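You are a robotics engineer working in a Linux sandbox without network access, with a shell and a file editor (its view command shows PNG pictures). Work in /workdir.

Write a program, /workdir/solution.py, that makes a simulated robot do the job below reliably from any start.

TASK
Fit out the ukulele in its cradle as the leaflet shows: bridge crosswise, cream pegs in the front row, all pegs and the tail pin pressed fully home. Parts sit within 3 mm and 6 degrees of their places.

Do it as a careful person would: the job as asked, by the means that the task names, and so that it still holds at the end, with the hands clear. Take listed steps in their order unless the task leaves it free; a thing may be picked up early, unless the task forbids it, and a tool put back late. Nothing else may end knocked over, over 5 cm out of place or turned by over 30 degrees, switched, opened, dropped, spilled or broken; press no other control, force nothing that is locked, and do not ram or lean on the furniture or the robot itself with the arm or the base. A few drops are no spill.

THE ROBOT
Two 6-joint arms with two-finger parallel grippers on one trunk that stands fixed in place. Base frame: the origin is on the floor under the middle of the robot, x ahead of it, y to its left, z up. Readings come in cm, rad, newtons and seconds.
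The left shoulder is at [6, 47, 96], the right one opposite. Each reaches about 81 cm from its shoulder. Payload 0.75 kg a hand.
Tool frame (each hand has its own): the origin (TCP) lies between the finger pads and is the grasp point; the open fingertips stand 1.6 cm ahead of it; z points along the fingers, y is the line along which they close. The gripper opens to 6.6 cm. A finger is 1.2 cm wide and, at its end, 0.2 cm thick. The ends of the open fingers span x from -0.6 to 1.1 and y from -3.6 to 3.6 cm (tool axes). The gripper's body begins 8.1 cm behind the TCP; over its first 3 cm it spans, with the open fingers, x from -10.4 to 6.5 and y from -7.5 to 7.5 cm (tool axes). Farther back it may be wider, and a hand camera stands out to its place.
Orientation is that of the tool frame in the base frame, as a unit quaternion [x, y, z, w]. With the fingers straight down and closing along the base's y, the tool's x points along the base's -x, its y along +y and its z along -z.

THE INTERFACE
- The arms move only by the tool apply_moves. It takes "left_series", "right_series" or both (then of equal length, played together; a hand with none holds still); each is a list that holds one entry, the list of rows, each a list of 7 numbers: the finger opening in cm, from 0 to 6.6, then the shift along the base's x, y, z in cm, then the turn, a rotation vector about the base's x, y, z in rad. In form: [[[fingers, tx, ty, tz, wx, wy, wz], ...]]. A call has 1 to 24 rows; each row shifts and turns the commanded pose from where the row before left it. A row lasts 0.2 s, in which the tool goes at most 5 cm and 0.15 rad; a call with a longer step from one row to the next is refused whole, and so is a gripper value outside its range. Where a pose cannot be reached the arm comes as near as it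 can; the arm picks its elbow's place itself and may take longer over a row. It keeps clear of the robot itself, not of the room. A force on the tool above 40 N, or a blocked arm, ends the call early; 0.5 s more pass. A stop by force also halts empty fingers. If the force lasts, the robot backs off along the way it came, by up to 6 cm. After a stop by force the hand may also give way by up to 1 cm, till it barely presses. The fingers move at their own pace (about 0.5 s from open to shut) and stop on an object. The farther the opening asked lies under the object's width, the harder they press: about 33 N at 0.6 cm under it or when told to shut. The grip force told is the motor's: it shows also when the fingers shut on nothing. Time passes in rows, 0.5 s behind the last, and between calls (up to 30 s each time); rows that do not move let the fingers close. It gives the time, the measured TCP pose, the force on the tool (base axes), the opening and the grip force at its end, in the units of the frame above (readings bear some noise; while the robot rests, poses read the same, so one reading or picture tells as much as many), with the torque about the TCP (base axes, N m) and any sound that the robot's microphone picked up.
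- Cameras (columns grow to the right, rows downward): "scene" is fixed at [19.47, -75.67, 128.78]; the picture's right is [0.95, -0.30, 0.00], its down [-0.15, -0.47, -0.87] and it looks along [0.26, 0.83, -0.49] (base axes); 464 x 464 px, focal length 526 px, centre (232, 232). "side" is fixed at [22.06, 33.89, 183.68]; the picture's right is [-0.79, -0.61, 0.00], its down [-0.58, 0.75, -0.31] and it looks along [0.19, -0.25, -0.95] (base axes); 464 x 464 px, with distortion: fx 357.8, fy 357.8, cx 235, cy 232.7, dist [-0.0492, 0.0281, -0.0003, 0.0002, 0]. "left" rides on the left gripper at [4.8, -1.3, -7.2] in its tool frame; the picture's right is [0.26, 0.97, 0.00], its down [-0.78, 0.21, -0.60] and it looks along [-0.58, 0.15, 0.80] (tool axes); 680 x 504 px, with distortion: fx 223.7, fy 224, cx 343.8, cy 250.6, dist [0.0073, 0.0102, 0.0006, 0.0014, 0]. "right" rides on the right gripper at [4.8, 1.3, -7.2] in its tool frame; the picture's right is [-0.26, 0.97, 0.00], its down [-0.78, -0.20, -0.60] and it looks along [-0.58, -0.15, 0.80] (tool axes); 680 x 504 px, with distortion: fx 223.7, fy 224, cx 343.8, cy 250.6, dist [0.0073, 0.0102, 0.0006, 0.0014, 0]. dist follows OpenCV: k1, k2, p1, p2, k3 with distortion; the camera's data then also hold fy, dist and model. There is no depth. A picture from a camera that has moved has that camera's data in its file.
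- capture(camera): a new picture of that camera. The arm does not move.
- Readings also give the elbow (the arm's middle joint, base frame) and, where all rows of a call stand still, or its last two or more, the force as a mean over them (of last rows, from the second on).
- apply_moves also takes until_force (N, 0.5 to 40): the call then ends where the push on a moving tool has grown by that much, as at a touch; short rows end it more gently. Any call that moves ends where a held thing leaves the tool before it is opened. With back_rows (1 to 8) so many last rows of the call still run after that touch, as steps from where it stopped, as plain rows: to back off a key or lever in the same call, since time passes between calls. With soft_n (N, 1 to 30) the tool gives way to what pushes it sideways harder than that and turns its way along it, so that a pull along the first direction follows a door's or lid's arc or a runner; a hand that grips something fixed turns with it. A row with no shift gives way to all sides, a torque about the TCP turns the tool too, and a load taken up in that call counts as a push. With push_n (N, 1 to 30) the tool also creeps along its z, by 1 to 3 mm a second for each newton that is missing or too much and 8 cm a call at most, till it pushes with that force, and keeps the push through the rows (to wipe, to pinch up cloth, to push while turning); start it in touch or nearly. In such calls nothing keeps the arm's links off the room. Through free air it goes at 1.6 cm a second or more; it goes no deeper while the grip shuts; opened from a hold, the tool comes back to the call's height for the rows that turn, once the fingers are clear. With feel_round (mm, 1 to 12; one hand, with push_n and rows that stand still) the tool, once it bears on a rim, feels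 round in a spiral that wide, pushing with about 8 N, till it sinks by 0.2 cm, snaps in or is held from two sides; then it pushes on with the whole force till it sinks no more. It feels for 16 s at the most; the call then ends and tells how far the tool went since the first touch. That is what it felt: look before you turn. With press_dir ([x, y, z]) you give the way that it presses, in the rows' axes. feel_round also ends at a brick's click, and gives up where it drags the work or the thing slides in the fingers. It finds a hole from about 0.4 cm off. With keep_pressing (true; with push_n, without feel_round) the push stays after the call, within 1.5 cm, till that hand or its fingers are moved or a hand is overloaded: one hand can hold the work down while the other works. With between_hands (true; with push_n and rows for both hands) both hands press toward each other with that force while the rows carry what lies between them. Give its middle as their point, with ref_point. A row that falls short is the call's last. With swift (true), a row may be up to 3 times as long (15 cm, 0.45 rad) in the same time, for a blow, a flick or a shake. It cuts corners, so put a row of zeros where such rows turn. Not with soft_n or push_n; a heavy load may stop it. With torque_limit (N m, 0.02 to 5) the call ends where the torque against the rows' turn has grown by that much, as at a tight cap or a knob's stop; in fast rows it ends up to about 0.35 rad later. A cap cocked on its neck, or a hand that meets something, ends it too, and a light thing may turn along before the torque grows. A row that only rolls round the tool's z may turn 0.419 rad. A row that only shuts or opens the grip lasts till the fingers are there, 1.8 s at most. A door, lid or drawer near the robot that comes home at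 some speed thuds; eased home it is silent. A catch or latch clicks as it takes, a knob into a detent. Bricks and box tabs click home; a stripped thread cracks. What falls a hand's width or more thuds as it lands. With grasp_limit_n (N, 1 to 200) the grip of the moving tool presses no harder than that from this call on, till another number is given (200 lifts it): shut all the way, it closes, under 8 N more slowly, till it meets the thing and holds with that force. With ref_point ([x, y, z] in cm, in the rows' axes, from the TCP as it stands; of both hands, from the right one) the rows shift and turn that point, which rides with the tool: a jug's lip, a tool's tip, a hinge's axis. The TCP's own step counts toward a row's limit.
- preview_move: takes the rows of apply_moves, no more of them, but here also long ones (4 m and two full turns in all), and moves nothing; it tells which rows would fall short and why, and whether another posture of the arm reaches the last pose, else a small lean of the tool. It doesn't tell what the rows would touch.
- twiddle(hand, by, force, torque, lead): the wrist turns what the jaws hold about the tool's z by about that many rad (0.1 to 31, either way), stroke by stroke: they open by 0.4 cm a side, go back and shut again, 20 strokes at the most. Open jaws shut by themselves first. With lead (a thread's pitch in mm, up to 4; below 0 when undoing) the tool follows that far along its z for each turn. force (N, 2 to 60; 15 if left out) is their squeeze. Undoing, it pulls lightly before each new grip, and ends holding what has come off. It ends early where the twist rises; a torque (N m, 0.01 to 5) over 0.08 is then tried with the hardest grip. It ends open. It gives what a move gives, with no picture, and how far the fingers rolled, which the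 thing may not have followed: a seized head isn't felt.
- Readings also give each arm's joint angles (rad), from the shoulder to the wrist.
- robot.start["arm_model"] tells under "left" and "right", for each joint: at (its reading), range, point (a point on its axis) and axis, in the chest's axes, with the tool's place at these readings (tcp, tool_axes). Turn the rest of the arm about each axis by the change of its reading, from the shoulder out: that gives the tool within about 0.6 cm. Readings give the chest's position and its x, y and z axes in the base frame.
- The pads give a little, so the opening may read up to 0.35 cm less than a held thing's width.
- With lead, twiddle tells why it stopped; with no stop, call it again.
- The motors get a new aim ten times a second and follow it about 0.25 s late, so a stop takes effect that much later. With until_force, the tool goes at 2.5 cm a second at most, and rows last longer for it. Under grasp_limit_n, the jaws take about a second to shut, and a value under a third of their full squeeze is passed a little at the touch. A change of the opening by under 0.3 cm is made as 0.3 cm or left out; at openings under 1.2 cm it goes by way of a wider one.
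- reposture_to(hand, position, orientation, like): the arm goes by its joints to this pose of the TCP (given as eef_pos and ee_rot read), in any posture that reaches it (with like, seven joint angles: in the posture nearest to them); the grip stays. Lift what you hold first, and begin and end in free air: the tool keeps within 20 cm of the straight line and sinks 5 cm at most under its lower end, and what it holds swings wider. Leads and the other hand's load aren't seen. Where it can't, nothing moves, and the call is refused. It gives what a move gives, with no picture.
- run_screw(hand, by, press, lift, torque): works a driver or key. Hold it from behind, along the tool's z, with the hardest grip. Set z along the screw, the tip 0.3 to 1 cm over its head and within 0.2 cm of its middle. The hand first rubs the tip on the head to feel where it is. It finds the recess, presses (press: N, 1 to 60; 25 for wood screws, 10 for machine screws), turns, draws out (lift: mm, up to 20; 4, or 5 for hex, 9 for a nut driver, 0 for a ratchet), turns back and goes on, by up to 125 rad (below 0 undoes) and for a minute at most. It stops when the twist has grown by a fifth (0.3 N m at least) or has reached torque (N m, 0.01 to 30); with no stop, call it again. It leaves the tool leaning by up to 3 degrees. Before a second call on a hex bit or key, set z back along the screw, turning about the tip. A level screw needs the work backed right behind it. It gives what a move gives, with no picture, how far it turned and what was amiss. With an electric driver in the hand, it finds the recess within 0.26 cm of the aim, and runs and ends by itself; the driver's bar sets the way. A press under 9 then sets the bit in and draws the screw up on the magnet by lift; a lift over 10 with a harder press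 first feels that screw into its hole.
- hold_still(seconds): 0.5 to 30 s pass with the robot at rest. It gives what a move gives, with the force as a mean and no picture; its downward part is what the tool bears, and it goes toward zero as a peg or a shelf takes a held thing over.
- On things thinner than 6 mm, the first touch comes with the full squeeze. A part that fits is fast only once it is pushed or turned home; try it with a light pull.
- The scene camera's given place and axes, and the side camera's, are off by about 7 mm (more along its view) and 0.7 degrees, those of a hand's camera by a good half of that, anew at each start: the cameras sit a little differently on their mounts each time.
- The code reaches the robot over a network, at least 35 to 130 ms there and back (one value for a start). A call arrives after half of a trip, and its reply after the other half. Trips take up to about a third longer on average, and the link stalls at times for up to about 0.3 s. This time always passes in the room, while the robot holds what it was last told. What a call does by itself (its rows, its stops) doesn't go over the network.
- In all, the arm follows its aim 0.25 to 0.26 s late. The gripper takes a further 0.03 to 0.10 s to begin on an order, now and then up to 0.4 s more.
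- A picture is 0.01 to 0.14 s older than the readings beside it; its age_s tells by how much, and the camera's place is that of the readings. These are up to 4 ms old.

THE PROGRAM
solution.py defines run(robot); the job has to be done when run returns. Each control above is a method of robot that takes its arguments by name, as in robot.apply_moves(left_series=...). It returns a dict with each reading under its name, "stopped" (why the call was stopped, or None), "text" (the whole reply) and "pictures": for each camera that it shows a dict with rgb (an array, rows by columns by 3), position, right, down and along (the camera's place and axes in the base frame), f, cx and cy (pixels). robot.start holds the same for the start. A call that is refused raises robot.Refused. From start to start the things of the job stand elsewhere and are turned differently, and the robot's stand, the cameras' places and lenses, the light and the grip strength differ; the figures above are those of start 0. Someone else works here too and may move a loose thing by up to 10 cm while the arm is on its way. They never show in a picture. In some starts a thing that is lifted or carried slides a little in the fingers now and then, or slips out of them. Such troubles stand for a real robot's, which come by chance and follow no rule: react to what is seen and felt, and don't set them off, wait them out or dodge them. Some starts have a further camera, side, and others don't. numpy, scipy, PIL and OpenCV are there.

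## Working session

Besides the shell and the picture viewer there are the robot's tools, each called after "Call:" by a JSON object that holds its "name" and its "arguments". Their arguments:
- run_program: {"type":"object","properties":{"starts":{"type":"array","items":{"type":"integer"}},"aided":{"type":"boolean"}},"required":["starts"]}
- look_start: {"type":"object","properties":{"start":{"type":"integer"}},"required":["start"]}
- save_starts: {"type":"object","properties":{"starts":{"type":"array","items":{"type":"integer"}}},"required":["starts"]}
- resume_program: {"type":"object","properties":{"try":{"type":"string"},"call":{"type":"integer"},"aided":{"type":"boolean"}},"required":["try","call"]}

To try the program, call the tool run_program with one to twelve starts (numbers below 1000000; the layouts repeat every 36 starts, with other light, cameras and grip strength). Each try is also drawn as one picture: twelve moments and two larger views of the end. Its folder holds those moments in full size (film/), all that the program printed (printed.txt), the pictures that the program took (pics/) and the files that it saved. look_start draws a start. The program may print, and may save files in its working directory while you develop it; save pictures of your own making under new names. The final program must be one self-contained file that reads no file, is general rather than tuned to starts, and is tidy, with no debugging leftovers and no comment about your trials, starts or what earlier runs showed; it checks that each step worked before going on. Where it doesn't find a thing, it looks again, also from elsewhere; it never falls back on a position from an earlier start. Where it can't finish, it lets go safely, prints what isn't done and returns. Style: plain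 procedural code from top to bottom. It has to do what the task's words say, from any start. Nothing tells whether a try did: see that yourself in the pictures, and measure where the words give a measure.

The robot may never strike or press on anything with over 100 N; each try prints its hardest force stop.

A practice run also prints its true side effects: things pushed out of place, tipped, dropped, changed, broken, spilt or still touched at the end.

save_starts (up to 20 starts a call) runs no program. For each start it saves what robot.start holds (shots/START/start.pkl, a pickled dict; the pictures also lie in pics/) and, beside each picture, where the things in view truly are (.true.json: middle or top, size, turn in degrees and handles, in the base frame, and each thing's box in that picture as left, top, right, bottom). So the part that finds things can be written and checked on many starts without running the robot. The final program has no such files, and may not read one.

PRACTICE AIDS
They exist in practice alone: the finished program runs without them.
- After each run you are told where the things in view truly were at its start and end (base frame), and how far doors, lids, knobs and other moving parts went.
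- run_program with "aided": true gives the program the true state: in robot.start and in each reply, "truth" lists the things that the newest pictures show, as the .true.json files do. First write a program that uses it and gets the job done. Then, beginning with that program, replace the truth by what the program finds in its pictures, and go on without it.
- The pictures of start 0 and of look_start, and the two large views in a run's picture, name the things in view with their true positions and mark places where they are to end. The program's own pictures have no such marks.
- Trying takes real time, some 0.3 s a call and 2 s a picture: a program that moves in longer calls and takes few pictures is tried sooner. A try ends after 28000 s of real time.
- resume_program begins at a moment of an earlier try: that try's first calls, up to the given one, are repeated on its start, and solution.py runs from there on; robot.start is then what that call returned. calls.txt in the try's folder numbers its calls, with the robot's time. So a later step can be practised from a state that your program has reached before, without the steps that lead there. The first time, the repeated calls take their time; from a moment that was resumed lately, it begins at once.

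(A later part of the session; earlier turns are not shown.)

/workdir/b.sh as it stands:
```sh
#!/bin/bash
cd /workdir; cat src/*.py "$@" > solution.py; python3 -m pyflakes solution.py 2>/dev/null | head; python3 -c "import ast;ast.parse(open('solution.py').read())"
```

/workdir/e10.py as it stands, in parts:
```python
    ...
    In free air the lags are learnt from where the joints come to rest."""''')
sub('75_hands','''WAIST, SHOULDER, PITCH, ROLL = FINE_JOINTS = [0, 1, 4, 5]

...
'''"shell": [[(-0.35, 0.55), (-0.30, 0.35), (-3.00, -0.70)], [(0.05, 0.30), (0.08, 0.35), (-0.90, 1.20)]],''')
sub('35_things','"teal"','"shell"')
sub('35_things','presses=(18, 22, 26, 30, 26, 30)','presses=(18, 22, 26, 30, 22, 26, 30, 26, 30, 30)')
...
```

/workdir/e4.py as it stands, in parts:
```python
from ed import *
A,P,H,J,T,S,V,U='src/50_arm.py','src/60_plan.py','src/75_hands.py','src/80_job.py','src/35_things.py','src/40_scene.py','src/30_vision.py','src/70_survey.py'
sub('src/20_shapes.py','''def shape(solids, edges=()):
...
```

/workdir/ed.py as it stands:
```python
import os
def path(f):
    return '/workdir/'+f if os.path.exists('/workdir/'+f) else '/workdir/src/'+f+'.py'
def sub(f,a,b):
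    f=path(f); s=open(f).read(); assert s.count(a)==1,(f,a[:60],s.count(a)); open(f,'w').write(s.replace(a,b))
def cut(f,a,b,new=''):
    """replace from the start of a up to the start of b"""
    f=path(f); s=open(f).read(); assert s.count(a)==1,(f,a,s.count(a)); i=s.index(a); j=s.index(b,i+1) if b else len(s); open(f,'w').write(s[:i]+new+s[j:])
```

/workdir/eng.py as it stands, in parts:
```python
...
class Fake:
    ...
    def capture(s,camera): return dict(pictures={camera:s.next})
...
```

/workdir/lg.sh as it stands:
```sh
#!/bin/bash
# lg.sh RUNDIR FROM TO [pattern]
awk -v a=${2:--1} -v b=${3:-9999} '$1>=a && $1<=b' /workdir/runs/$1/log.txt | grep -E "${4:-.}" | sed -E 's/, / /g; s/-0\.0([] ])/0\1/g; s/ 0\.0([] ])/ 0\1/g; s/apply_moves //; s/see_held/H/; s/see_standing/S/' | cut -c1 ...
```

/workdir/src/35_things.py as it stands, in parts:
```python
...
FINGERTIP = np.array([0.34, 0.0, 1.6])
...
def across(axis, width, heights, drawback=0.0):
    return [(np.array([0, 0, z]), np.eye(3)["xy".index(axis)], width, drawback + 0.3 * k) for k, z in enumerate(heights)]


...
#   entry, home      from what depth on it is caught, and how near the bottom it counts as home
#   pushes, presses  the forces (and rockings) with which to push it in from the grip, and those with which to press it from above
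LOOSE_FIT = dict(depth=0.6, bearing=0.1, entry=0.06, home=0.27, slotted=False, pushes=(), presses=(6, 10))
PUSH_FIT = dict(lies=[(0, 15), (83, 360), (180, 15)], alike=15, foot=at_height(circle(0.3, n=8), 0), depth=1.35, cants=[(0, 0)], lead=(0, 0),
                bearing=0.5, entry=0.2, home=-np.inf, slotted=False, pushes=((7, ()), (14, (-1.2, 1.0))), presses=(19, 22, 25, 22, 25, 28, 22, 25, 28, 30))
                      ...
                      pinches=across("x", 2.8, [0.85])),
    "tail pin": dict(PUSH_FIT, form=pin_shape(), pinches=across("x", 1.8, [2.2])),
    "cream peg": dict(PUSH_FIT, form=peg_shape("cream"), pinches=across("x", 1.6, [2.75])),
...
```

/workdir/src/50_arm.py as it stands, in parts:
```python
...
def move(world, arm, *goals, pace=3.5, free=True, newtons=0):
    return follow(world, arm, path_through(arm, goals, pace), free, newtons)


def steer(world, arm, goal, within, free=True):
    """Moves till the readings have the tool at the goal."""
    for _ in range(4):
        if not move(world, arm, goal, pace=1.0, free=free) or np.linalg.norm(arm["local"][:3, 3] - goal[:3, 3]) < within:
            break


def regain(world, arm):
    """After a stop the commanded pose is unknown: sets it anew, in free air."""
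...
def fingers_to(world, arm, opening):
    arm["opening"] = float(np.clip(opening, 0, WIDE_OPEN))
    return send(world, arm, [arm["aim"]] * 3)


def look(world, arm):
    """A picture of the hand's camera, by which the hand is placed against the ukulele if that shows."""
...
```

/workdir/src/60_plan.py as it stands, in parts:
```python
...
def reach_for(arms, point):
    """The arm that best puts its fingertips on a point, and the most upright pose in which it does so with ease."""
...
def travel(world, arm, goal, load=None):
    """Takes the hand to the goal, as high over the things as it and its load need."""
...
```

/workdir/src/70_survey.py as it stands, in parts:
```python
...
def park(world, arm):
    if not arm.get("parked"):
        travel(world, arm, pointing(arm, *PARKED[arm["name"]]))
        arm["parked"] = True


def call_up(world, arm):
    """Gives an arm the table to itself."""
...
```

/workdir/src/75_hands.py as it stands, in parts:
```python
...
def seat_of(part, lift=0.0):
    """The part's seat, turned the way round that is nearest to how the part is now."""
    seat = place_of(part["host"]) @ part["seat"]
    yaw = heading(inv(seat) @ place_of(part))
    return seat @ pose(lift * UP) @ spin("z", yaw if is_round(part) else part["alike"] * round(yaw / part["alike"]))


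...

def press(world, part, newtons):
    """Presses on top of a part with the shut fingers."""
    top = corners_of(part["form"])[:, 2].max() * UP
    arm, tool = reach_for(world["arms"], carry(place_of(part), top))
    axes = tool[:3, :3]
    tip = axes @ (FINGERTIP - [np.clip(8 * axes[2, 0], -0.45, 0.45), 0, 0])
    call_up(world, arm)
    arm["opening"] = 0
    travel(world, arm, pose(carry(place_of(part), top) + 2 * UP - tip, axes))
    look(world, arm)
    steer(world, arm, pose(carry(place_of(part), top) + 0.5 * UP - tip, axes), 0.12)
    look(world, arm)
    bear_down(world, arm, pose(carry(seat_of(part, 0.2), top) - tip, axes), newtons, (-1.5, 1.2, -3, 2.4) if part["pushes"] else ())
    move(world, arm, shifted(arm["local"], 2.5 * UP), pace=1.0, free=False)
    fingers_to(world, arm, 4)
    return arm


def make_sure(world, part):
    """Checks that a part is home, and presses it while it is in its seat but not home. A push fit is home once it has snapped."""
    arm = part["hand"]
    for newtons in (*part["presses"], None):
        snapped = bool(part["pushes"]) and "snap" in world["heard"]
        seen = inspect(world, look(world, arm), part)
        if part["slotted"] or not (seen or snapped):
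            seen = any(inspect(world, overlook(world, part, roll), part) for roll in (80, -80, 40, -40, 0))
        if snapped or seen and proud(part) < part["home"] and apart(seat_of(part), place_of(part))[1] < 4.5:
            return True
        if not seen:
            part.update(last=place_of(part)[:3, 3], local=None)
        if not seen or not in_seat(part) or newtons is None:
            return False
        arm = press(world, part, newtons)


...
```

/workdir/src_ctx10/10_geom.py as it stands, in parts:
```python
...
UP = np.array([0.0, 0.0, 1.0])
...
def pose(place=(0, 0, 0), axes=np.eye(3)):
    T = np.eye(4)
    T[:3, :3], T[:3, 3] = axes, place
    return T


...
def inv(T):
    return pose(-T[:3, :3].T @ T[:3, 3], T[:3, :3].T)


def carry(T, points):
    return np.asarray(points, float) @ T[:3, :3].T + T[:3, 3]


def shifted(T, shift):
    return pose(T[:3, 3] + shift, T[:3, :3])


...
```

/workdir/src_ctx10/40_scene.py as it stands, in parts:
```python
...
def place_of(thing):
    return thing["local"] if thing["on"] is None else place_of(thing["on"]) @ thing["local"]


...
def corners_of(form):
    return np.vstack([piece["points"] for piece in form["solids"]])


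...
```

```bash
cd /workdir && ./lg.sh 031_start100 85 125 | grep -v sink; ls runs/031_start100 | grep -v look; cat lv.py | head -50
```

```text
85 H -12.36 -21.63 h -0.91 -0.90 r -1.0 -0.4 +0.0 F [-2 1 -9] w 1.63 [1.14 -0.01 3.8] uku 0.60/76 tai 0.76/67 tai 0.76/67
85 pick tail pin True left cost 0.01 w 1.8 tilt 14.86 False
86 H -0.39 +0.16 h +4.87 +4.89 r +1.4 +1.0 +0.0 F [-20 12 -1] w 1.63 [1.15 0 3.81] uku 0.85/553 tai 0.79/70 tai 0.88/76
87 H +0.03 +0.10 h +1.68 +1.68 r +0.3 -0.1 0 F [5 -3 6] w 1.63 [1.15 0 3.81] uku 0.85/536 tai 0.82/76
88 H +0.15 +0.04 h +0.63 +0.63 r +0.0 +0.1 +0.0 F [-19 11 2] w 1.63 [1.15 0 3.82] uku 0.84/533 tai 0.81/72
88 line_up 2 +0.15 +0.04 h +0.63 +0.63 r +0.0 +0.1 +0.0
89 H -0.07 +0.02 h -0.52 -0.51 r -0.2 +1.0 0 F [-7 3 4] w 1.63 [1.14 0 3.82] uku 0.85/537 tai 0.59/51 tai 0.61/50
90 H -0.01 +0.04 h -1.07 -1.07 r +0.2 +0.0 0 F [9 -6 1] w 1.63 [1.14 0 3.82] uku 0.84/510 tai 0.47/42 tai 0.53/45
91 H -0.14 +0.05 h -1.31 -1.30 r +0.2 +0.3 +0.0 F [0 -2 -1] w 1.63 [1.13 0 3.83] uku 0.85/500 tai 0.61/52 tai 0.65/53
91 push_in 8 -0.14 +0.05 h -1.31 -1.30 r +0.2 +0.3 +0.0
91 enter ----- tail pin True 19
92 inspect tail pin True proud 0.15 -0.00 +0.01 h -1.21 -1.20 r -0.6 -0.8 +0.0 uku 0.87/516 tai 0.70/63 tai 0.68/61
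94 call 507 {'heard': 'snap'}
94 press 19
95 inspect tail pin True proud 0.04 -0.01 +0.00 h -1.32 -1.31 r -0.3 -0.9 +0.0 uku 0.91/680 tai 0.71/65 tai 0.73/66
95 fit_part ===== tail pin True 84 calls; now 511 t 834.3 cpu 108.33 wall 989.78
96 S True [38.59 4.15 74.06] uku 0.48/106 med 0.78/149 med 0.78/149
97 S True [38.6 4.15 74.06] med 0.66/25 med 0.06/2 med 0.68/141
98 H -11.34 +17.58 h -0.91 -0.81 r +1.2 -1.8 0 F [16 16 -10] w 2.63 [1.02 -0.02 2.53] uku 0.48/60 med 0.49/49 med 0.60/68
98 pick medallion 1 True right cost 2.29 w 2.8 tilt 39.01 False
99 H +0.53 -0.08 h +6.27 +6.62 r -0.6 +7.1 -0.2 F [-23 -18 0] w 2.63 [1.01 -0.02 2.55] uku 0.83/476 med 0.59/88 med 0.60/86
100 H -0.25 +0.16 h +1.71 +2.00 r +0.3 +5.9 -0.1 F [4 3 5] w 2.63 [1.0 -0.02 2.58] uku 0.89/609 med 0.60/91 med 0.56/78
101 H +0.00 +0.09 h +0.60 +0.91 r 0 +6.4 -0.2 F [-21 -16 3] w 2.63 [0.99 -0.02 2.58] uku 0.90/512 med 0.47/78 med 0.52/89
101 line_up 3 +0.00 +0.09 h +0.60 +0.91 r 0 +6.4 -0.2
102 H +0.07 +0.05 h -0.62 -0.22 r +0.6 +8.3 -0.3 F [-5 -4 8] w 2.63 [0.99 0 2.56] uku 0.90/392 med 0.50/62 med 0.62/84
102 push_in 1 +0.09 -0.00 h -0.68 -0.29 r +0.8 +8.0 -0.3
102 enter ----- medallion 1 True 11
103 inspect medallion 1 True proud 0.17 -0.01 +0.02 h -0.49 -0.43 r -0.6 -1.2 0 uku 0.84/581 med 0.94/147
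103 fit_part ===== medallion 1 True 32 calls; now 543 t 893.6 cpu 116.01 wall 1056.33
104 S True [36.14 10.29 74.07] uku 0.40/139 med 0.87/155 med 0.87/155
105 S True [36.14 10.29 74.07] uku 0.29/43 med 0.81/141 med 0.81/141
106 H -4.12 +20.01 h -0.63 -0.60 r -0.4 -0.4 0 F [11 17 -9] w 2.63 [0.87 0.01 2.35] uku 0.49/133 med 0.77/134 med 0.78/137
106 pick medallion 2 True right cost 0.48 w 2.8 tilt 24.02 False
107 H -0.02 -0.19 h +5.96 +6.28 r +0.2 +6.5 +0.1 F [-20 -19 -2] w 2.63 [0.86 0.01 2.37] uku 0.83/432 med 0.84/142
108 H +0.17 +0.23 h +1.68 +1.98 r +0.2 +6.3 +0.1 F [4 3 5] w 2.63 [0.87 0.01 2.37] uku 0.79/470 med 0.79/138 med 0.80/138
109 H -0.04 +0.04 h +0.66 +0.95 r -0.1 +6.1 +0.1 F [2 1 4] w 2.63 [0.87 0.01 2.36] uku 0.75/398 uku 0.75/398 med 0.86/152
109 line_up 3 -0.04 +0.04 h +0.66 +0.95 r -0.1 +6.1 +0.1
110 H +0.00 -0.01 h -0.32 +0.19 r +0.2 +10.3 +0.3 F [-12 -13 7] w 2.63 [0.98 0.02 2.28] uku 0.72/382 med 0.54/97 med 0.89/160
111 H -0.12 +0.26 h +0.68 +1.02 r +0.1 +7.0 +0.1 F [-1 0 -8] w 2.63 [0.99 0.02 2.27] uku 0.73/394 med 0.75/142 med 0.76/143
111 line_up 5 -0.12 +0.26 h +0.68 +1.02 r +0.1 +7.0 +0.1
111 call 589 {'stopped': 'stopped in row 2 (right hand): the force on the tool passed its limit at 40 N (the readings are from after the stop); the commanded pose is now 
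112 H -0.03 +0.00 h -0.55 +0.07 r +0.2 +12.8 +0.4 F [0 0 1] w 2.63 [1.12 0.03 2.16] uku 0.65/326 med 0.32/47 med 0.75/136
113 H -0.10 +0.16 h +0.84 +1.14 r -0.1 +6.2 +0.1 F [16 14 -7] w 2.63 [1.12 0.04 2.17] uku 0.73/333 med 0.58/124 med 0.68/125
113 line_up 4 -0.10 +0.16 h +0.84 +1.14 r -0.1 +6.2 +0.1
114 H +0.02 -0.02 h -0.55 -0.27 r -0.4 +5.7 +0.1 F [-6 -6 6] w 2.63 [1.12 0.04 2.16] uku 0.55/275 med 0.72/108 med 0.73/105
114 push_in 3 +0.02 -0.11 h -0.59 -0.33 r -0.4 +5.5 +0.1
114 enter ----- medallion 2 True 51
115 inspect medallion 2 True proud 0.18 -0.01 -0.01 h -0.46 -0.42 r -0.3 -0.8 +0.0 uku 0.87/499 med 0.96/152
115 fit_part ===== medallion 2 True 67 calls; now 610 t 985.2 cpu 129.36 wall 1183.8
116 S True [42.5 -30.66 74.43] cre 0.71/41 cre 0.48/24 bla 0.74/37
117 S True [42.49 -30.68 74.43] cre 0.67/44 cre 0.52/32 bla 0.80/48
118 H -15.70 +2.91 h -0.60 -0.59 r -1.0 -0.4 0 F [-1 -1 -10] w 1.44 [0.89 0.01 4.32] uku 0.91/123 bla 0.78/36 bla 0.80/36
118 pick black peg 1 True right cost 0.02 w 1.6 tilt 10.09 False
119 H -0.16 -0.07 h +5.27 +5.28 r -0.4 +0.3 0 F [-20 -6 -2] w 1.44 [0.88 0.01 4.33] uku 0.87/204 bla 0.87/42
120 H -0.07 +0.17 h +1.51 +1.51 r 0 +0.1 +0.0 F [2 1 5] w 1.44 [0.89 0.01 4.34] uku 0.88/244 bla 0.84/38
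121 H +0.16 +0.01 h +0.73 +0.73 r -0.2 +0.2 +0.0 F [-18 -3 2] w 1.44 [0.89 0.01 4.35] uku 0.85/222 bla 0.86/39
121 line_up 2 +0.16 +0.01 h +0.73 +0.73 r -0.2 +0.2 +0.0
122 H -0.05 -0.02 h -0.38 -0.37 r -0.2 +1.2 +0.0 F [-12 -5 4] w 1.44 [0.87 0.01 4.36] uku 0.82/217 bla 0.86/37
123 H -0.03 -0.02 h -0.86 -0.86 r -0.3 -0.4 +0.0 F [6 2 -2] w 1.44 [0.86 0 4.36] uku 0.77/196 uku 0.77/193 bla 0.88/42
124 H -0.00 +0.01 h -1.05 -1.02 r +1.4 -2.1 0 F [5 1 -2] w 1.44 [0.7 -0.05 4.36] uku 0.78/208 bla 0.48/22 bla 0.74/35
124 push_in 8 -0.00 +0.01 h -1.05 -1.02 r +1.4 -2.1 -0.0
124 enter ----- black peg 1 True 21
125 inspect black peg 1 True proud 0.18 +0.00 +0.01 h -1.19 -1.17 r +0.3 -1.3 0 uku 0.87/239 bla 0.71/37 bla 0.73/37
calls.txt
film
film.png
log.txt
moves.pkl
pics
printed.txt
sends.pkl
solution.py
"""lv.py RUN looks... [r=radius px] [c=thing to centre on] [raw] [full]"""
from eng import *
def load(run,k):
    d=pickle.load(open(glob.glob(f'/workdir/runs/{int(run):03d}_*/look{k:03d}.pkl')[0] if '_' not in str(run) else f'/workdir/runs/{run}/look{k:03d}.pkl','rb'))
    d['picture']['rgb']=cv2.imdecode(d['picture']['rgb'],1); v=read_picture(d['picture']); v['pose']=d['cam']; v['fingers']=fingers_shape(d['width']); return d,v
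def kind(n): return n if n in KINDS else n[:-2]
def placed(d,key='after'): return [(KINDS[kind(n)]['form'],T) for n,T in d[key].items() if kind(n) in KINDS]
if __name__=='__main__':
    o=dict(a.split('=') for a in sys.argv[2:] if '=' in a); ims=[]; ks=[int(a) for a in sys.argv[2:] if a.isdigit()]
    for k in ks:
        d,v=load(sys.argv[1],k); A=d['after'][d['hand']]; r=int(o.get('r',45)); sc=1 if 'full' in sys.argv else max(2,int(240/r))
        im=draw(v,[] if 'raw' in sys.argv else placed(d)+[(v['fingers'],A)],sc=sc,gamma=float(o.get('g',0.8)))
        P={**d['before'],**d['after']}[o['c'].replace('_',' ')][:3,3] if 'c' in o else carry(A,[0.6,0,3])
        ims.append(im[::-1,::-1] if 'full' in sys.argv else cropat(v,im,P,r,sc,int(o.get('s',380))))
    mont(ims,int(o.get('n',3 if 'full' in sys.argv else 5)),'/workdir/v/a.png',0.85 if 'full' in sys.argv else 1,ks)
```

```bash
cd /workdir && rm -f v/a.png; python3 lv.py 031_start100 115 119 full raw n=2; ls runs/031_start100/film
```

```text
00_0s.png
01_64s.png
02_98s.png
03_162s.png
04_233s.png
05_366s.png
06_507s.png
07_738s.png
08_862s.png
09_1065s.png
10_1255s.png
11_1525s.png
```

View /workdir/v/a.png

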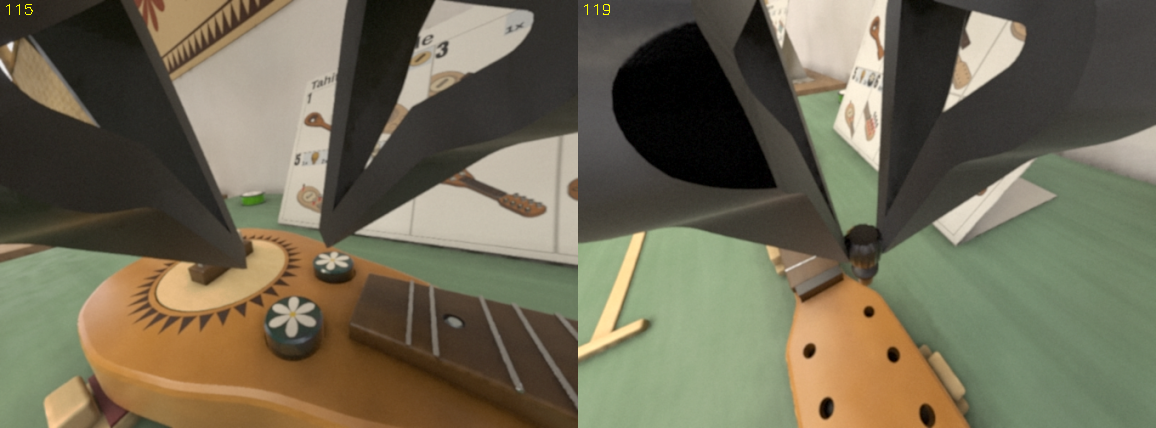

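View /workdir/runs/031_start100/film.png

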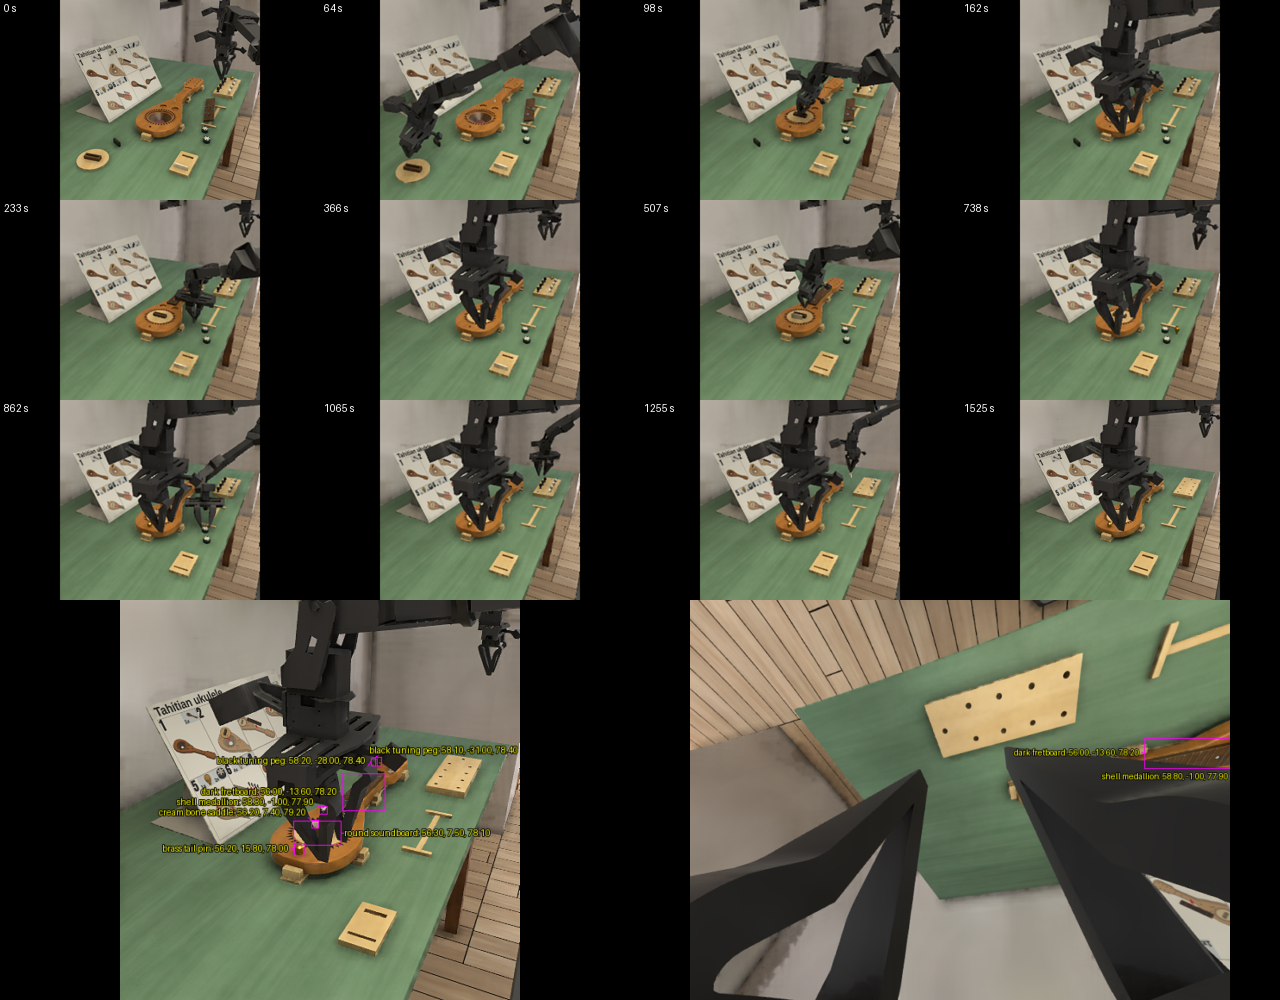

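```bash
cd /workdir && cp -r src src_ctx11 && cat > /tmp/e.py <<'EOF'
from ed import *
s=open('src/75_hands.py').read()
a=s[s.index('def press(world, part, newtons):'):s.index('def make_sure(')]
sub('75_hands',a,'''def poise(world, thing, point):
    """Brings shut fingertips just over a point of a thing. Gives the hand, and its pose with the fingertips on the base's origin."""
    arm, tool = reach_for(world["arms"], carry(place_of(thing), point))
    axes = tool[:3, :3]
    tool = pose(-axes @ (FINGERTIP - [np.clip(8 * axes[2, 0], -0.45, 0.45), 0, 0]), axes)
    call_up(world, arm)
    arm["opening"] = 0
    travel(world, arm, shifted(tool, carry(place_of(thing), point) + 2 * UP))
    look(world, arm)
    steer(world, arm, shifted(tool, carry(place_of(thing), point) + 0.5 * UP), 0.12)
    look(world, arm)
    return arm, tool


def hold_down(world, thing, point):
    """Parks a hand with its fingertips bearing lightly on a point of a thing."""
    arm, tool = poise(world, thing, point)
    move(world, arm, shifted(tool, carry(place_of(thing), point)), pace=0.3, free=False, newtons=5)
    arm["parked"] = True
    return arm


def press(world, part, newtons):
    """Presses on top of a part with the shut fingers, while the other hand holds the ukulele in its cradle if need be."""
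    top = corners_of(part["form"])[:, 2].max() * UP
    helpers = [hold_down(world, part["host"], point) for point in part.get("holds", ())]
    arm, tool = poise(world, part, top)
    bear_down(world, arm, shifted(tool, carry(seat_of(part, 0.2), top)), newtons, (-1.5, 1.2, -3, 2.4) if part["pushes"] else ())
    for hand in (arm, *helpers):
        move(world, hand, shifted(hand["local"], 2.5 * UP), pace=1.0, free=False)
        fingers_to(world, hand, 4)
        hand["parked"] = False
    return arm


''')
sub('35_things','''pinches=across("x", 1.8, [2.2])),''','''pinches=across("x", 1.8, [2.2]), holds=[np.array([0, -40, 0])]),''')
sub('35_things','''to press it from above
''','''to press it from above
#   holds            where the ukulele is to be held down meanwhile
''')
EOF
python3 /tmp/e.py; cat > dev/y5.py <<'EOF'

def tr(world):
    r = world["robot"].capture(camera="scene")
    return [(t["name"][-6:], t["centre"]) for t in r["truth"] if "nut" in t["name"] or "pin" in t["name"] or "fretb" in t["name"]], "R", r["right_eef_pos"], r["right_contact_force"]
_bd = bear_down
def bear_down(world, arm, goal, newtons, rocks=()):
    print("before", tr(world)); _bd(world, arm, goal, newtons, rocks); print("after", newtons, world["heard"].replace("None", ""), tr(world))
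_hd = hold_down
def hold_down(world, thing, point):
    a = _hd(world, thing, point); print("hold", a["name"], carry(inv(place_of(thing)) @ a["local"], FINGERTIP).round(2), tr(world)); return a
def go(world):
    th = world["things"]; part = th["tail pin"]; arm = th["left"]; regain(world, arm); part["hand"] = arm
    print(make_sure(world, part)); 
    for a in world["arms"]: park(world, a)
    print("end", tr(world))
EOF
python3 mkres.py 031_start116 109 dev/y5.py
```

```text
resume at call 515
```

Call:
{"name": "resume_program", "arguments": {"try": "031_start116", "call": 515, "aided": true}}

```text
start 116: the program ran to its end; ended at 856 s after 13 calls; force stops 1, the hardest at 40 N; side effects: uke body is still touched; picture: runs/033_start116/film.png
truly, at the start (base frame, cm): round soundboard middle [63.7, 47.2, 74.9], turned 161.0 degrees; cream bone saddle middle [44.0, 43.5, 75.4], turned -90.0 degrees; black string nut middle [40.6, 26.8, 74.9], turned 179.0 degrees; dark fretboard middle [44.1, -0.6, 75.2], turned -83.0 degrees; shell medallion middle [37.3, 40.3, 74.7], turned 129.0 degrees; shell medallion middle [46.3, 23.5, 74.7], turned -115.0 degrees; cream tuning peg middle [42.0, -15.5, 76.3], turned -90.0 degrees; cream tuning peg middle [42.0, -20.5, 76.3], turned -90.0 degrees; cream tuning peg middle [42.0, -25.5, 76.3], turned -90.0 degrees; cream tuning peg middle [42.0, -30.5, 76.3], turned -90.0 degrees; black tuning peg middle [47.5, -15.5, 76.3], turned -90.0 degrees; black tuning peg middle [47.5, -20.5, 76.3], turned -90.0 degrees; black tuning peg middle [47.5, -25.5, 76.3], turned -90.0 degrees; black tuning peg middle [47.5, -30.5, 76.3], turned -90.0 degrees; brass tail pin middle [44.7, -35.5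, 76.0], turned -90.0 degrees; ukulele body middle [61.0, 4.3, 76.9], turned -90.0 degrees
truly, at the end (base frame, cm): round soundboard middle [60.9, 22.5, 78.1], turned 91.0 degrees; cream bone saddle middle [60.8, 22.5, 79.2], turned 91.0 degrees; black string nut middle [61.1, -9.2, 78.1], turned 90.0 degrees; dark fretboard middle [61.0, 1.5, 78.2], turned -89.0 degrees; shell medallion middle [37.3, 40.3, 74.7], turned 129.0 degrees; shell medallion middle [46.3, 23.5, 74.7], turned -115.0 degrees; cream tuning peg middle [42.0, -15.5, 76.3], turned -90.0 degrees; cream tuning peg middle [42.0, -20.5, 76.3], turned -90.0 degrees; cream tuning peg middle [42.0, -25.5, 76.3], turned -90.0 degrees; cream tuning peg middle [42.0, -30.5, 76.3], turned -90.0 degrees; black tuning peg middle [47.5, -15.5, 76.3], turned -90.0 degrees; black tuning peg middle [47.5, -20.5, 76.3], turned -90.0 degrees; black tuning peg middle [47.5, -25.5, 76.3], turned -90.0 degrees; black tuning peg middle [47.5, -30.5, 76.3], turned -90.0 degrees; brass tail pin middle [60.8, 30.9, 78.1], turned 179.0 degrees; ukulele body middle [61.0, 4.3, 76.9], turned -90.0 degrees
                                                                                       ~~^^^^^^^
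  File "solution.py", line 1893, in tr
    return [(t["name"][-6:], t["centre"]) for t in r["truth"] if "nut" in t["name"] or "pin" in t["name"] or "fretb" in t["name"]], "R", r["right_eef_pos"], r["right_contact_force"]
                                                                                                                                         ~^^^^^^^^^^^^^^^^^
KeyError: 'right_eef_pos'

3 looks 13 calls 856 s; wall 672
```

```bash
cd /workdir && sed -i 's/r = world\["robot"\].capture(camera="scene")/r = world["robot"].capture(camera="scene"); h = world["robot"].hold_still(seconds=0.5)/; s/r\["right_eef_pos"\], r\["right_contact_force"\]/h["right_eef_pos"], h["right_contact_force"]/' dev/y5.py && python3 mkres.py 031_start116 109 dev/y5.py
```

```text
resume at call 515
```

Call:
{"name": "resume_program", "arguments": {"try": "031_start116", "call": 515, "aided": true}}

```text
start 116: the program ran to its end; ended at 912 s after 44 calls; force stops 0; side effects: none; picture: runs/034_start116/film.png
truly, at the start (base frame, cm): round soundboard middle [63.7, 47.2, 74.9], turned 161.0 degrees; cream bone saddle middle [44.0, 43.5, 75.4], turned -90.0 degrees; black string nut middle [40.6, 26.8, 74.9], turned 179.0 degrees; dark fretboard middle [44.1, -0.6, 75.2], turned -83.0 degrees; shell medallion middle [37.3, 40.3, 74.7], turned 129.0 degrees; shell medallion middle [46.3, 23.5, 74.7], turned -115.0 degrees; cream tuning peg middle [42.0, -15.5, 76.3], turned -90.0 degrees; cream tuning peg middle [42.0, -20.5, 76.3], turned -90.0 degrees; cream tuning peg middle [42.0, -25.5, 76.3], turned -90.0 degrees; cream tuning peg middle [42.0, -30.5, 76.3], turned -90.0 degrees; black tuning peg middle [47.5, -15.5, 76.3], turned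 -90.0 degrees; black tuning peg middle [47.5, -20.5, 76.3], turned -90.0 degrees; black tuning peg middle [47.5, -25.5, 76.3], turned -90.0 degrees; black tuning peg middle [47.5, -30.5, 76.3], turned -90.0 degrees; brass tail pin middle [44.7, -35.5, 76.0], turned -90.0 degrees; ukulele body middle [61.0, 4.3, 76.9], turned -90.0 degrees
truly, at the end (base frame, cm): round soundboard middle [60.9, 22.5, 78.1], turned 91.0 degrees; cream bone saddle middle [60.9, 22.5, 79.2], turned 91.0 degrees; black string nut middle [61.1, -9.2, 78.1], turned 90.0 degrees; dark fretboard middle [61.0, 1.5, 78.2], turned -89.0 degrees; shell medallion middle [37.3, 40.3, 74.7], turned 129.0 degrees; shell medallion middle [46.3, 23.5, 74.7], turned -115.0 degrees; cream tuning peg middle [42.0, -15.5, 76.3], turned -90.0 degrees; cream tuning peg middle [42.0, -20.5, 76.3], turned -90.0 degrees; cream tuning peg middle [42.0, -25.5, 76.3], turned -90.0 degrees; cream tuning peg middle [42.0, -30.5, 76.3], turned -90.0 degrees; black tuning peg middle [47.5, -15.5, 76.3], turned -90.0 degrees; black tuning peg middle [47.5, -20.5, 76.3], turned -90.0 degrees; black tuning peg middle [47.5, -25.5, 76.3], turned -90.0 degrees; black tuning peg middle [47.5, -30.5, 76.3], turned -90.0 degrees; brass tail pin middle [60.8, 30.9, 78.0], turned 179.0 degrees
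hold right [  0.3 -40.    0.1] ([('ng nut', [61.1, -9.2, 78.1]), ('tboard', [61.0, 1.5, 78.2]), ('il pin', [60.8, 30.9, 78.1])], 'R', [61.43, -17.65, 79.41], [8.6, 2.9, 13.7])
before ([('ng nut', [61.1, -9.2, 78.1]), ('tboard', [61.0, 1.5, 78.2]), ('il pin', [60.8, 30.9, 78.1])], 'R', [61.43, -17.64, 79.41], [0.1, 0.2, 11.8])
after 19 snap ([('ng nut', [61.1, -9.2, 78.1]), ('tboard', [61.0, 1.5, 78.2]), ('il pin', [60.8, 30.9, 78.0])], 'R', [61.45, -17.64, 79.41], [-1.9, -1.5, 11.9])
True
end ([('ng nut', [61.1, -9.2, 78.1]), ('tboard', [61.0, 1.5, 78.2]), ('il pin', [60.8, 30.9, 78.0])], 'R', [35.96, -46.15, 101.39], [12.5, 1.1, 1.4])
6 looks 44 calls 912 s; wall 84
```

```bash
cd /workdir && grep -n "=====" runs/031_start116/log.txt | head -5; ./lg.sh 031_start116 44 93 | grep -v sink | cut -c1-150
```

```text
30:13 fit_part ===== soundboard True 39 calls; now 56 t 102.9 cpu 18.13 wall 120.46
56:21 fit_part ===== fretboard True 34 calls; now 90 t 150.0 cpu 24.4 wall 171.61
136:41 fit_part ===== nut True 112 calls; now 202 t 314.9 cpu 39.53 wall 379.64
291:92 fit_part ===== saddle True 233 calls; now 435 t 684.9 cpu 87.42 wall 776.84
333:112 fit_part ===== tail pin True 95 calls; now 530 t 858.5 cpu 110.99 wall 978.87
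44 find saddle True [44.78 45.21 75.24] 90.0
46 S True [44.24 43.47 75.04] sad 0.00/0 sad 0.00/0 sad 1.00/36
46 pick saddle False left cost 12.7 w 4.4 tilt 58.69 False
47 S True [44.05 43.44 75.04] uku 0.82/32 sad 0.76/44 sad 0.76/44
48 S True [44.79 43.62 75.24] sad 0.00/0 sad 0.00/0 sad 0.81/73
48 pick saddle False left cost 2.5 w 4.4 tilt 28.82 False
50 S True [44.79 44.54 75.24] uku 0.88/78 sad 0.83/69 sad 0.83/69
51 S True [44.83 44.43 75.24] uku 0.86/28 sad 0.82/83 sad 0.82/83
51 H -15.96 +21.99 h -1.37 -0.96 r +89.6 -0.2 0 F [0 0 -9] w 0 [1.62 -0.25 2.3] 
51 pick saddle False left cost 15.11 w 4.4 tilt 58.68 False
52 find saddle True [44.03 45.0 75.24] 89.99
54 S True [44.19 45.06 75.24] uku 0.85/43 sad 0.80/64 sad 0.80/64
55 S True [44.19 45.06 75.24] uku 0.96/24 sad 0.72/70 sad 0.72/70
56 H -17.26 +22.50 h -1.65 -1.17 r +94.7 +1.3 -0.4 F [7 -4 -8] w 4.27 [1.34 0.11 2.34] sou 0.00/0 sad 0.44/43 sad 0.61/54
56 pick saddle True left cost 14.07 w 4.4 tilt 58.73 False
57 H +0.98 +0.03 h +6.50 +7.05 r +9.1 +6.4 -0.9 F [-24 3 3] w 4.27 [1.34 0.11 2.34] sad 0.41/39 sad 0.40/36 sad 0.48/44
58 H +0.20 -0.31 h +1.80 +2.01 r +2.2 +2.5 +0.9 F [-7 1 5] w 4.27 [1.25 0.12 2.6] sou 0.77/212 sad 0.48/43 sad 0.45/40
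59 H -0.31 +0.02 h +0.56 +0.87 r +6.1 +3.4 +0.0 F [-4 0 -8] w 4.27 [1.25 0.12 2.6] sad 0.39/35 sad 0.37/33 sad 0.42/38
59 line_up 3 -0.31 +0.02 h +0.56 +0.87 r +6.1 +3.4 +0.0
60 H -0.59 -0.03 h -0.75 -0.40 r +5.3 +4.2 +0.1 F [-12 2 5] w 4.27 [1.24 0.13 2.65] sou 0.55/44 sad 0.79/34 sad 0.81/34
61 H -0.18 +0.04 h +0.69 +0.99 r +6.2 +3.4 +0.3 F [-4 1 -9] w 4.27 [1.24 0.13 2.65] sad 0.34/31 sad 0.38/34 sad 0.38/34
61 line_up 4 -0.18 +0.04 h +0.69 +0.99 r +6.2 +3.4 +0.3
62 H -0.67 +0.08 h -0.76 -0.34 r +6.2 +5.0 -0.1 F [-17 1 6] w 4.27 [1.23 0.13 2.66] sou 0.68/39 sad 0.70/31 sad 0.70/32
63 H -0.20 -0.16 h +0.74 +1.04 r +6.1 +3.3 -0.1 F [14 -3 -9] w 4.27 [1.23 0.13 2.66] sad 0.37/33 sad 0.37/33 sad 0.37/35
63 line_up 4 -0.20 -0.16 h +0.74 +1.04 r +6.1 +3.3 -0.1
64 H -0.56 +0.05 h -0.62 -0.25 r +6.1 +4.2 -0.1 F [-14 1 6] w 4.27 [1.24 0.13 2.66] sou 0.66/36 sad 0.78/35 sad 0.82/36
65 H -0.19 -0.04 h +0.76 +1.07 r +6.1 +3.4 +0.1 F [-26 4 6] w 4.27 [1.24 0.13 2.66] sad 0.37/33 sad 0.37/33 sad 0.38/36
65 line_up 3 -0.19 -0.04 h +0.76 +1.07 r +6.1 +3.4 +0.1
66 H -0.39 +0.02 h -0.61 -0.26 r +6.3 +3.9 -0.1 F [-22 4 7] w 4.27 [1.24 0.13 2.66] sou 0.78/44 sad 0.77/34 sad 0.76/34
67 H -0.36 -0.08 h +0.84 +1.14 r +6.0 +3.5 +0.1 F [8 0 4] w 4.27 [1.24 0.13 2.66] sad 0.39/35 sad 0.38/34 sad 0.37/39
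67 line_up 3 -0.36 -0.08 h +0.84 +1.14 r +6.0 +3.5 +0.1
68 H -0.58 +0.12 h -0.75 -0.42 r +6.2 +3.8 -0.2 F [-5 0 4] w 4.27 [1.24 0.13 2.66] sou 0.72/37 sad 0.77/33 sad 0.77/33
69 H -0.10 -0.02 h +0.89 +1.15 r +6.2 +2.9 +0.2 F [-26 3 5] w 4.27 [1.24 0.13 2.66] sad 0.37/33 sad 0.37/33 sad 0.34/33
69 line_up 3 -0.10 -0.02 h +0.89 +1.15 r +6.2 +2.9 +0.2
70 H -0.56 -0.04 h -0.81 -0.42 r +6.1 +4.6 -0.3 F [-12 1 8] w 4.27 [1.24 0.13 2.66] sou 0.67/36 sad 0.76/32 sad 0.78/31
71 H -0.26 -0.05 h +0.64 +0.94 r +6.3 +3.4 +0.1 F [-5 -1 -6] w 4.27 [1.24 0.13 2.66] sad 0.39/35 sad 0.37/33 sad 0.38/34
71 line_up 4 -0.26 -0.05 h +0.64 +0.94 r +6.3 +3.4 +0.1
72 H -0.61 +0.16 h -0.66 -0.29 r +6.0 +4.3 -0.4 F [4 -1 3] w 4.27 [1.24 0.13 2.66] uku 0.92/582 sou 0.71/41 sad 0.80/36
73 H -0.38 -0.17 h +0.84 +1.15 r +6.0 +3.5 -0.3 F [-12 2 1] w 4.27 [1.24 0.13 2.66] sad 0.39/35 sad 0.37/33 sad 0.37/34
73 line_up 3 -0.38 -0.17 h +0.84 +1.15 r +6.0 +3.5 -0.3
74 H -0.66 -0.15 h -0.79 -0.40 r +6.1 +4.6 +0.0 F [-15 1 4] w 4.27 [1.24 0.13 2.66] sou 0.70/39 sad 0.72/31 sad 0.70/30
75 H -0.05 -0.06 h +0.58 +0.88 r +6.0 +3.4 +0.2 F [27 -3 -9] w 4.27 [1.24 0.13 2.66] sad 0.38/34 sad 0.39/35 sad 0.39/35
75 line_up 6 -0.05 -0.06 h +0.58 +0.88 r +6.0 +3.4 +0.2
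76 H -0.44 +0.11 h -0.76 -0.36 r +6.1 +4.6 -0.2 F [-8 1 6] w 4.27 [1.24 0.13 2.66] sou 0.74/37 sad 0.79/34 sad 0.77/34
77 H -0.19 +0.00 h +0.65 +0.93 r +5.8 +3.2 0 F [30 -2 -9] w 4.27 [1.24 0.13 2.66] sad 0.37/33 sad 0.37/33 sad 0.41/37
77 line_up 3 -0.19 +0.00 h +0.65 +0.93 r +5.8 +3.2 -0.0
78 H -0.77 +0.04 h -0.63 -0.24 r +5.7 +4.6 -0.3 F [-18 1 5] w 4.27 [1.23 0.13 2.67] sou 0.72/36 sad 0.76/37 sad 0.72/36
78 enter ----- saddle False 99
79 H -16.76 +22.46 h -0.18 +0.39 r +92.3 -2.1 +1.4 F [4 -2 5] w 4.27 [1.89 0.17 1.72] sou 0.00/0 sad 0.25/23 sad 0.53/60
80 H -16.65 +21.79 h -3.22 -2.79 r +96.2 +4.4 +3.2 F [6 5 14] w 4.3 [0.63 0.05 1.71] sou 0.00/0 sad 0.24/27 sad 0.89/76
81 set_down True [44.19 45.06 75.24] [43.88 44.93 75.74] 89.16 uku 0.52/26 sad 0.99/86 sad 0.99/86
82 S True [43.89 44.93 75.74] uku 0.00/0 sad 0.95/105 sad 0.95/105
83 S True [43.88 44.93 75.73] uku 0.00/0 sad 0.93/89 sad 0.93/89
84 H -17.46 +22.57 h -0.77 -0.31 r +92.9 +0.2 -1.0 F [12 -7 -10] w 4.27 [-0.17 0 2.69] sou 0.00/0 sad 0.67/53 sad 0.68/54
84 pick saddle True left cost 9.83 w 4.4 tilt -24.08 False
85 H +0.02 -0.40 h +5.11 +5.43 r +5.6 +3.8 +1.4 F [-27 7 0] w 4.27 [-0.19 0 2.69] uku 0.91/673 sou 1.00/184 sad 0.86/68
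86 H -0.17 -0.17 h +1.39 +1.68 r +5.3 +3.2 +0.3 F [6 -2 6] w 4.27 [-0.19 0 2.69] uku 0.88/737 sou 0.99/264 sad 0.90/71
87 H -0.24 +0.12 h +0.64 +0.93 r +5.9 +3.2 -0.2 F [-23 6 2] w 4.27 [-0.19 0 2.7] uku 0.88/758 sou 0.99/253 sad 0.91/72
87 line_up 2 -0.24 +0.12 h +0.64 +0.93 r +5.9 +3.2 -0.2
88 H +0.09 -0.28 h -0.31 -0.07 r +5.5 +2.7 +0.0 F [-19 5 9] w 4.3 [-0.2 0.01 2.68] uku 0.92/871 sou 0.88/270 sad 0.98/48
89 H -0.25 +0.02 h +0.79 +1.07 r +6.4 +3.1 -0.1 F [33 -10 -5] w 4.3 [-0.23 0.01 2.67] uku 0.92/823 sou 0.96/244 sad 0.93/74
89 line_up 3 -0.25 +0.02 h +0.79 +1.07 r +6.4 +3.1 -0.1
90 H -0.08 +0.03 h -1.00 -0.71 r +6.5 +3.3 +0.4 F [15 -2 12] w 4.3 [-0.23 0.01 2.68] uku 0.93/923 sou 0.79/249 sad 0.93/40
90 push_in 0 -0.08 +0.03 h -1.00 -0.71 r +6.5 +3.3 +0.4
90 enter ----- saddle True 34
91 inspect saddle True proud 0.22 +0.08 -0.00 h -0.51 -0.38 r +0.5 +1.6 +0.3 uku 0.90/810 sou 0.99/259 sad 0.90/36
92 inspect saddle True proud -0.02 +0.01 +0.01 h -0.69 -0.62 r -0.9 +0.8 +0.0 uku 0.90/756 sou 0.89/103 sad 0.97/37
92 fit_part ===== saddle True 233 calls; now 435 t 684.9 cpu 87.42 wall 776.84
```

```bash
cd /workdir && ./lg.sh 031_start116 0 44 | grep -v sink | cut -c1-130 | grep -v line_up; rm -f v/a.png; python3 lv.py 031_start116 42 43 44 45 46 47 48 50 51 54 c=saddle r=60
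```

```text
5 survey 15
6 S True [64.14 47.02 74.06] uku 0.00/0 sou 0.80/315 sou 0.80/315
7 S True [64.15 47.02 74.06] uku 0.00/0 sou 0.88/341 sou 0.88/341
8 H -7.47 +23.77 h -0.98 -0.90 r -0.3 -0.4 +71.1 F [-4 1 -7] w 1.7 [0.58 -0.02 2.63] uku 0.00/0 uku 0.00/0 sou 0.85/315
8 pick soundboard True left cost 0.05 w 1.8 tilt 13.13 False
9 H -0.13 -0.09 h +5.74 +6.32 r +0.9 +3.3 +0.7 F [-27 14 -2] w 1.7 [0.58 -0.02 2.62] uku 0.95/623 sou 0.87/321
10 H +0.08 -0.00 h +1.77 +2.20 r +0.8 +2.3 0 F [0 0 4] w 1.7 [0.58 -0.02 2.62] uku 0.97/827 sou 0.87/321
11 H -0.15 +0.13 h +0.58 +1.05 r +1.0 +2.5 +0.0 F [-6 3 3] w 1.7 [0.58 -0.02 2.62] uku 0.96/904 sou 0.87/322
12 H +0.04 -0.06 h -0.60 -0.24 r +0.9 +1.8 +0.2 F [-25 14 3] w 1.7 [0.57 -0.02 2.63] uku 0.96/1064 sou 0.83/229
12 push_in 1 +0.10 -0.02 h -0.65 -0.30 r +0.9 +1.8 +0.3
12 enter ----- soundboard True 19
13 inspect soundboard True proud 0.06 +0.03 -0.05 h -0.56 -0.54 r +0.1 +0.0 +0.2 uku 0.96/997 sou 0.87/293
13 fit_part ===== soundboard True 39 calls; now 56 t 102.9 cpu 18.13 wall 120.46
14 S True [44.13 -0.77 74.75] uku 0.96/149 fre 0.73/274 fre 0.73/274
15 S True [44.13 -0.77 74.75] uku 0.69/93 fre 0.79/234 fre 0.79/234
16 H -11.95 -12.39 h -1.71 -1.26 r -1.4 -1.4 +7.8 F [10 -8 -11] w 4.1 [-5.88 -0.01 6.61] uku 0.59/98 fre 0.78/128 fre 0.78/127
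16 pick fretboard True left cost 7.93 w 4.2 tilt 34.26 False
17 H -3.61 -3.21 h +1.79 +1.97 r +5.3 -7.8 -0.4 F [-22 11 2] w 4.1 [-5.89 -0.02 6.6] uku 0.97/358 fre 0.60/100 fre 0.60/163
18 H -0.13 -0.14 h +2.13 +2.17 r +4.6 -5.9 -0.5 F [-28 13 2] w 4.1 [-5.93 -0.03 6.57] uku 0.87/330 fre 0.59/99 fre 0.66/172
19 H +0.19 -0.00 h +0.54 +0.56 r +6.5 -7.6 +0.2 F [-5 2 3] w 4.1 [-5.92 -0.01 6.61] uku 0.84/331 fre 0.58/162 fre 0.60/150
20 H +0.02 -0.08 h -0.36 -0.34 r +6.3 -7.5 -0.2 F [-8 5 6] w 4.1 [-5.98 -0.01 6.54] uku 0.87/384 fre 0.60/174 fre 0.65/187
20 push_in 3 +0.03 +0.00 h -0.40 -0.39 r +6.2 -7.6 -0.1
20 enter ----- fretboard True 17
21 inspect fretboard True proud 0.2 +0.00 -0.01 h -0.73 -0.70 r -1.3 +1.4 0 uku 0.93/288 fre 0.60/279 fre 0.67/295
21 fit_part ===== fretboard True 34 calls; now 90 t 150.0 cpu 24.4 wall 171.61
23 S True [40.81 26.74 74.04] uku 0.78/211 nut 0.79/54 nut 0.79/54
24 S True [40.8 26.73 74.04] nut 0.60/25 nut 0.62/26 nut 0.68/52
25 H -20.79 +36.25 h -1.27 -1.23 r +1.0 +0.0 +89.1 F [0 1 -8] w 0.67 [0.62 0.01 2.67] uku 0.78/120 uku 0.81/128 nut 0.82/42
25 pick nut True left cost 6.3 w 0.8 tilt 15.0 True
26 H -13.25 +13.71 h -1.77 -1.69 r +1.4 -0.4 +89.9 F [-20 20 3] w 0.67 [0.61 0.02 2.69] uku 0.85/106 nut 0.82/42
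27 H -13.12 +13.42 h -2.93 -2.91 r 0 -0.6 -89.6 F [6 -6 4] w 0.67 [0.6 0.02 2.7] uku 0.96/106 nut 0.76/39 nut 0.76/38
28 set_down True [48.0 4.0 74.05] [47.98 4.26 74.04] 3.02 uku 0.94/157 nut 0.92/66 nut 0.92/66
29 S True [47.98 4.24 74.02] uku 0.91/185 nut 0.77/71 nut 0.77/71
30 S True [47.98 4.24 74.02] uku 0.82/112 nut 0.78/61 nut 0.78/61
31 H -13.01 +13.58 h -0.86 -0.77 r +0.1 -1.9 -88.8 F [17 16 -9] w 0.67 [1.38 0 2.8] uku 0.82/120 nut 0.74/37 nut 0.76/39
31 pick nut True right cost 6.01 w 0.8 tilt 40.68 False
32 H -0.43 +0.15 h +5.28 +5.65 r -4.1 +5.0 +1.4 F [14 13 -5] w 0.67 [1.37 0 2.82] uku 0.92/374 nut 0.88/43
33 H -0.15 +0.09 h +1.21 +1.55 r -4.0 +4.5 +0.0 F [0 0 4] w 0.67 [1.36 0 2.81] uku 0.91/426 nut 0.94/46
34 H -0.25 -0.08 h +0.71 +1.03 r -3.7 +4.3 -0.2 F [-1 0 -2] w 0.67 [1.36 0 2.82] uku 0.90/429 nut 0.76/37 nut 0.82/41
35 H +0.17 +0.13 h -0.02 +0.08 r -5.1 -0.4 +0.3 F [-14 -7 13] w 0.67 [1.22 -0.08 2.86] uku 0.89/455 nut 0.71/22 nut 0.97/31
36 H -0.02 +0.01 h +0.69 +1.01 r -3.5 +4.3 +0.4 F [-21 -19 3] w 0.67 [1.24 -0.08 2.87] uku 0.93/445 nut 0.85/28
36 call 173 {'stopped': 'stopped in row 2 (right hand): the force on the tool passed its limit at 40 N (the readings are from afte
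37 H +0.04 +0.04 h -0.58 -0.05 r -3.1 +7.7 +0.4 F [0 0 2] w 0.67 [1.33 -0.07 2.83] uku 0.91/446 nut 0.68/17 nut 0.87/26
38 H -0.10 -0.09 h +0.67 +0.98 r -3.2 +4.3 +0.3 F [6 5 -7] w 0.67 [1.33 -0.03 2.84] uku 0.91/443 nut 0.84/41
39 H +0.09 +0.02 h -0.61 -0.36 r -1.3 +3.7 +0.0 F [-5 0 12] w 0.67 [1.32 -0.03 2.86] uku 0.88/422 nut 0.91/21
39 push_in 1 +0.05 -0.07 h -0.65 -0.40 r -1.4 +3.7 -0.0
39 enter ----- nut True 63
40 inspect nut True proud 0.15 -0.03 +0.01 h -0.57 -0.45 r -1.1 +1.8 +0.1 uku 0.96/411 nut 0.93/37
41 inspect nut True proud 0.12 -0.00 +0.01 h -0.53 -0.48 r -0.9 +0.6 +0.0 uku 0.95/183 nut 0.86/25
41 fit_part ===== nut True 112 calls; now 202 t 314.9 cpu 39.53 wall 379.64
42 S True [44.11 37.57 74.54] uku 0.56/133 blo 0.95/251 sad 0.00/0
43 S True [44.11 37.58 74.53] uku 0.49/47 blo 0.94/240 sad 0.00/0
43 H -17.28 +15.51 h -1.83 -1.79 r +0.1 +0.6 +0.2 F [-2 1 -10] w 0 [0.44 0 2.74] 
43 pick saddle False left cost 1.73 w 0.4 tilt 11.3 False
44 find saddle True [44.78 45.21 75.24] 90.0
```

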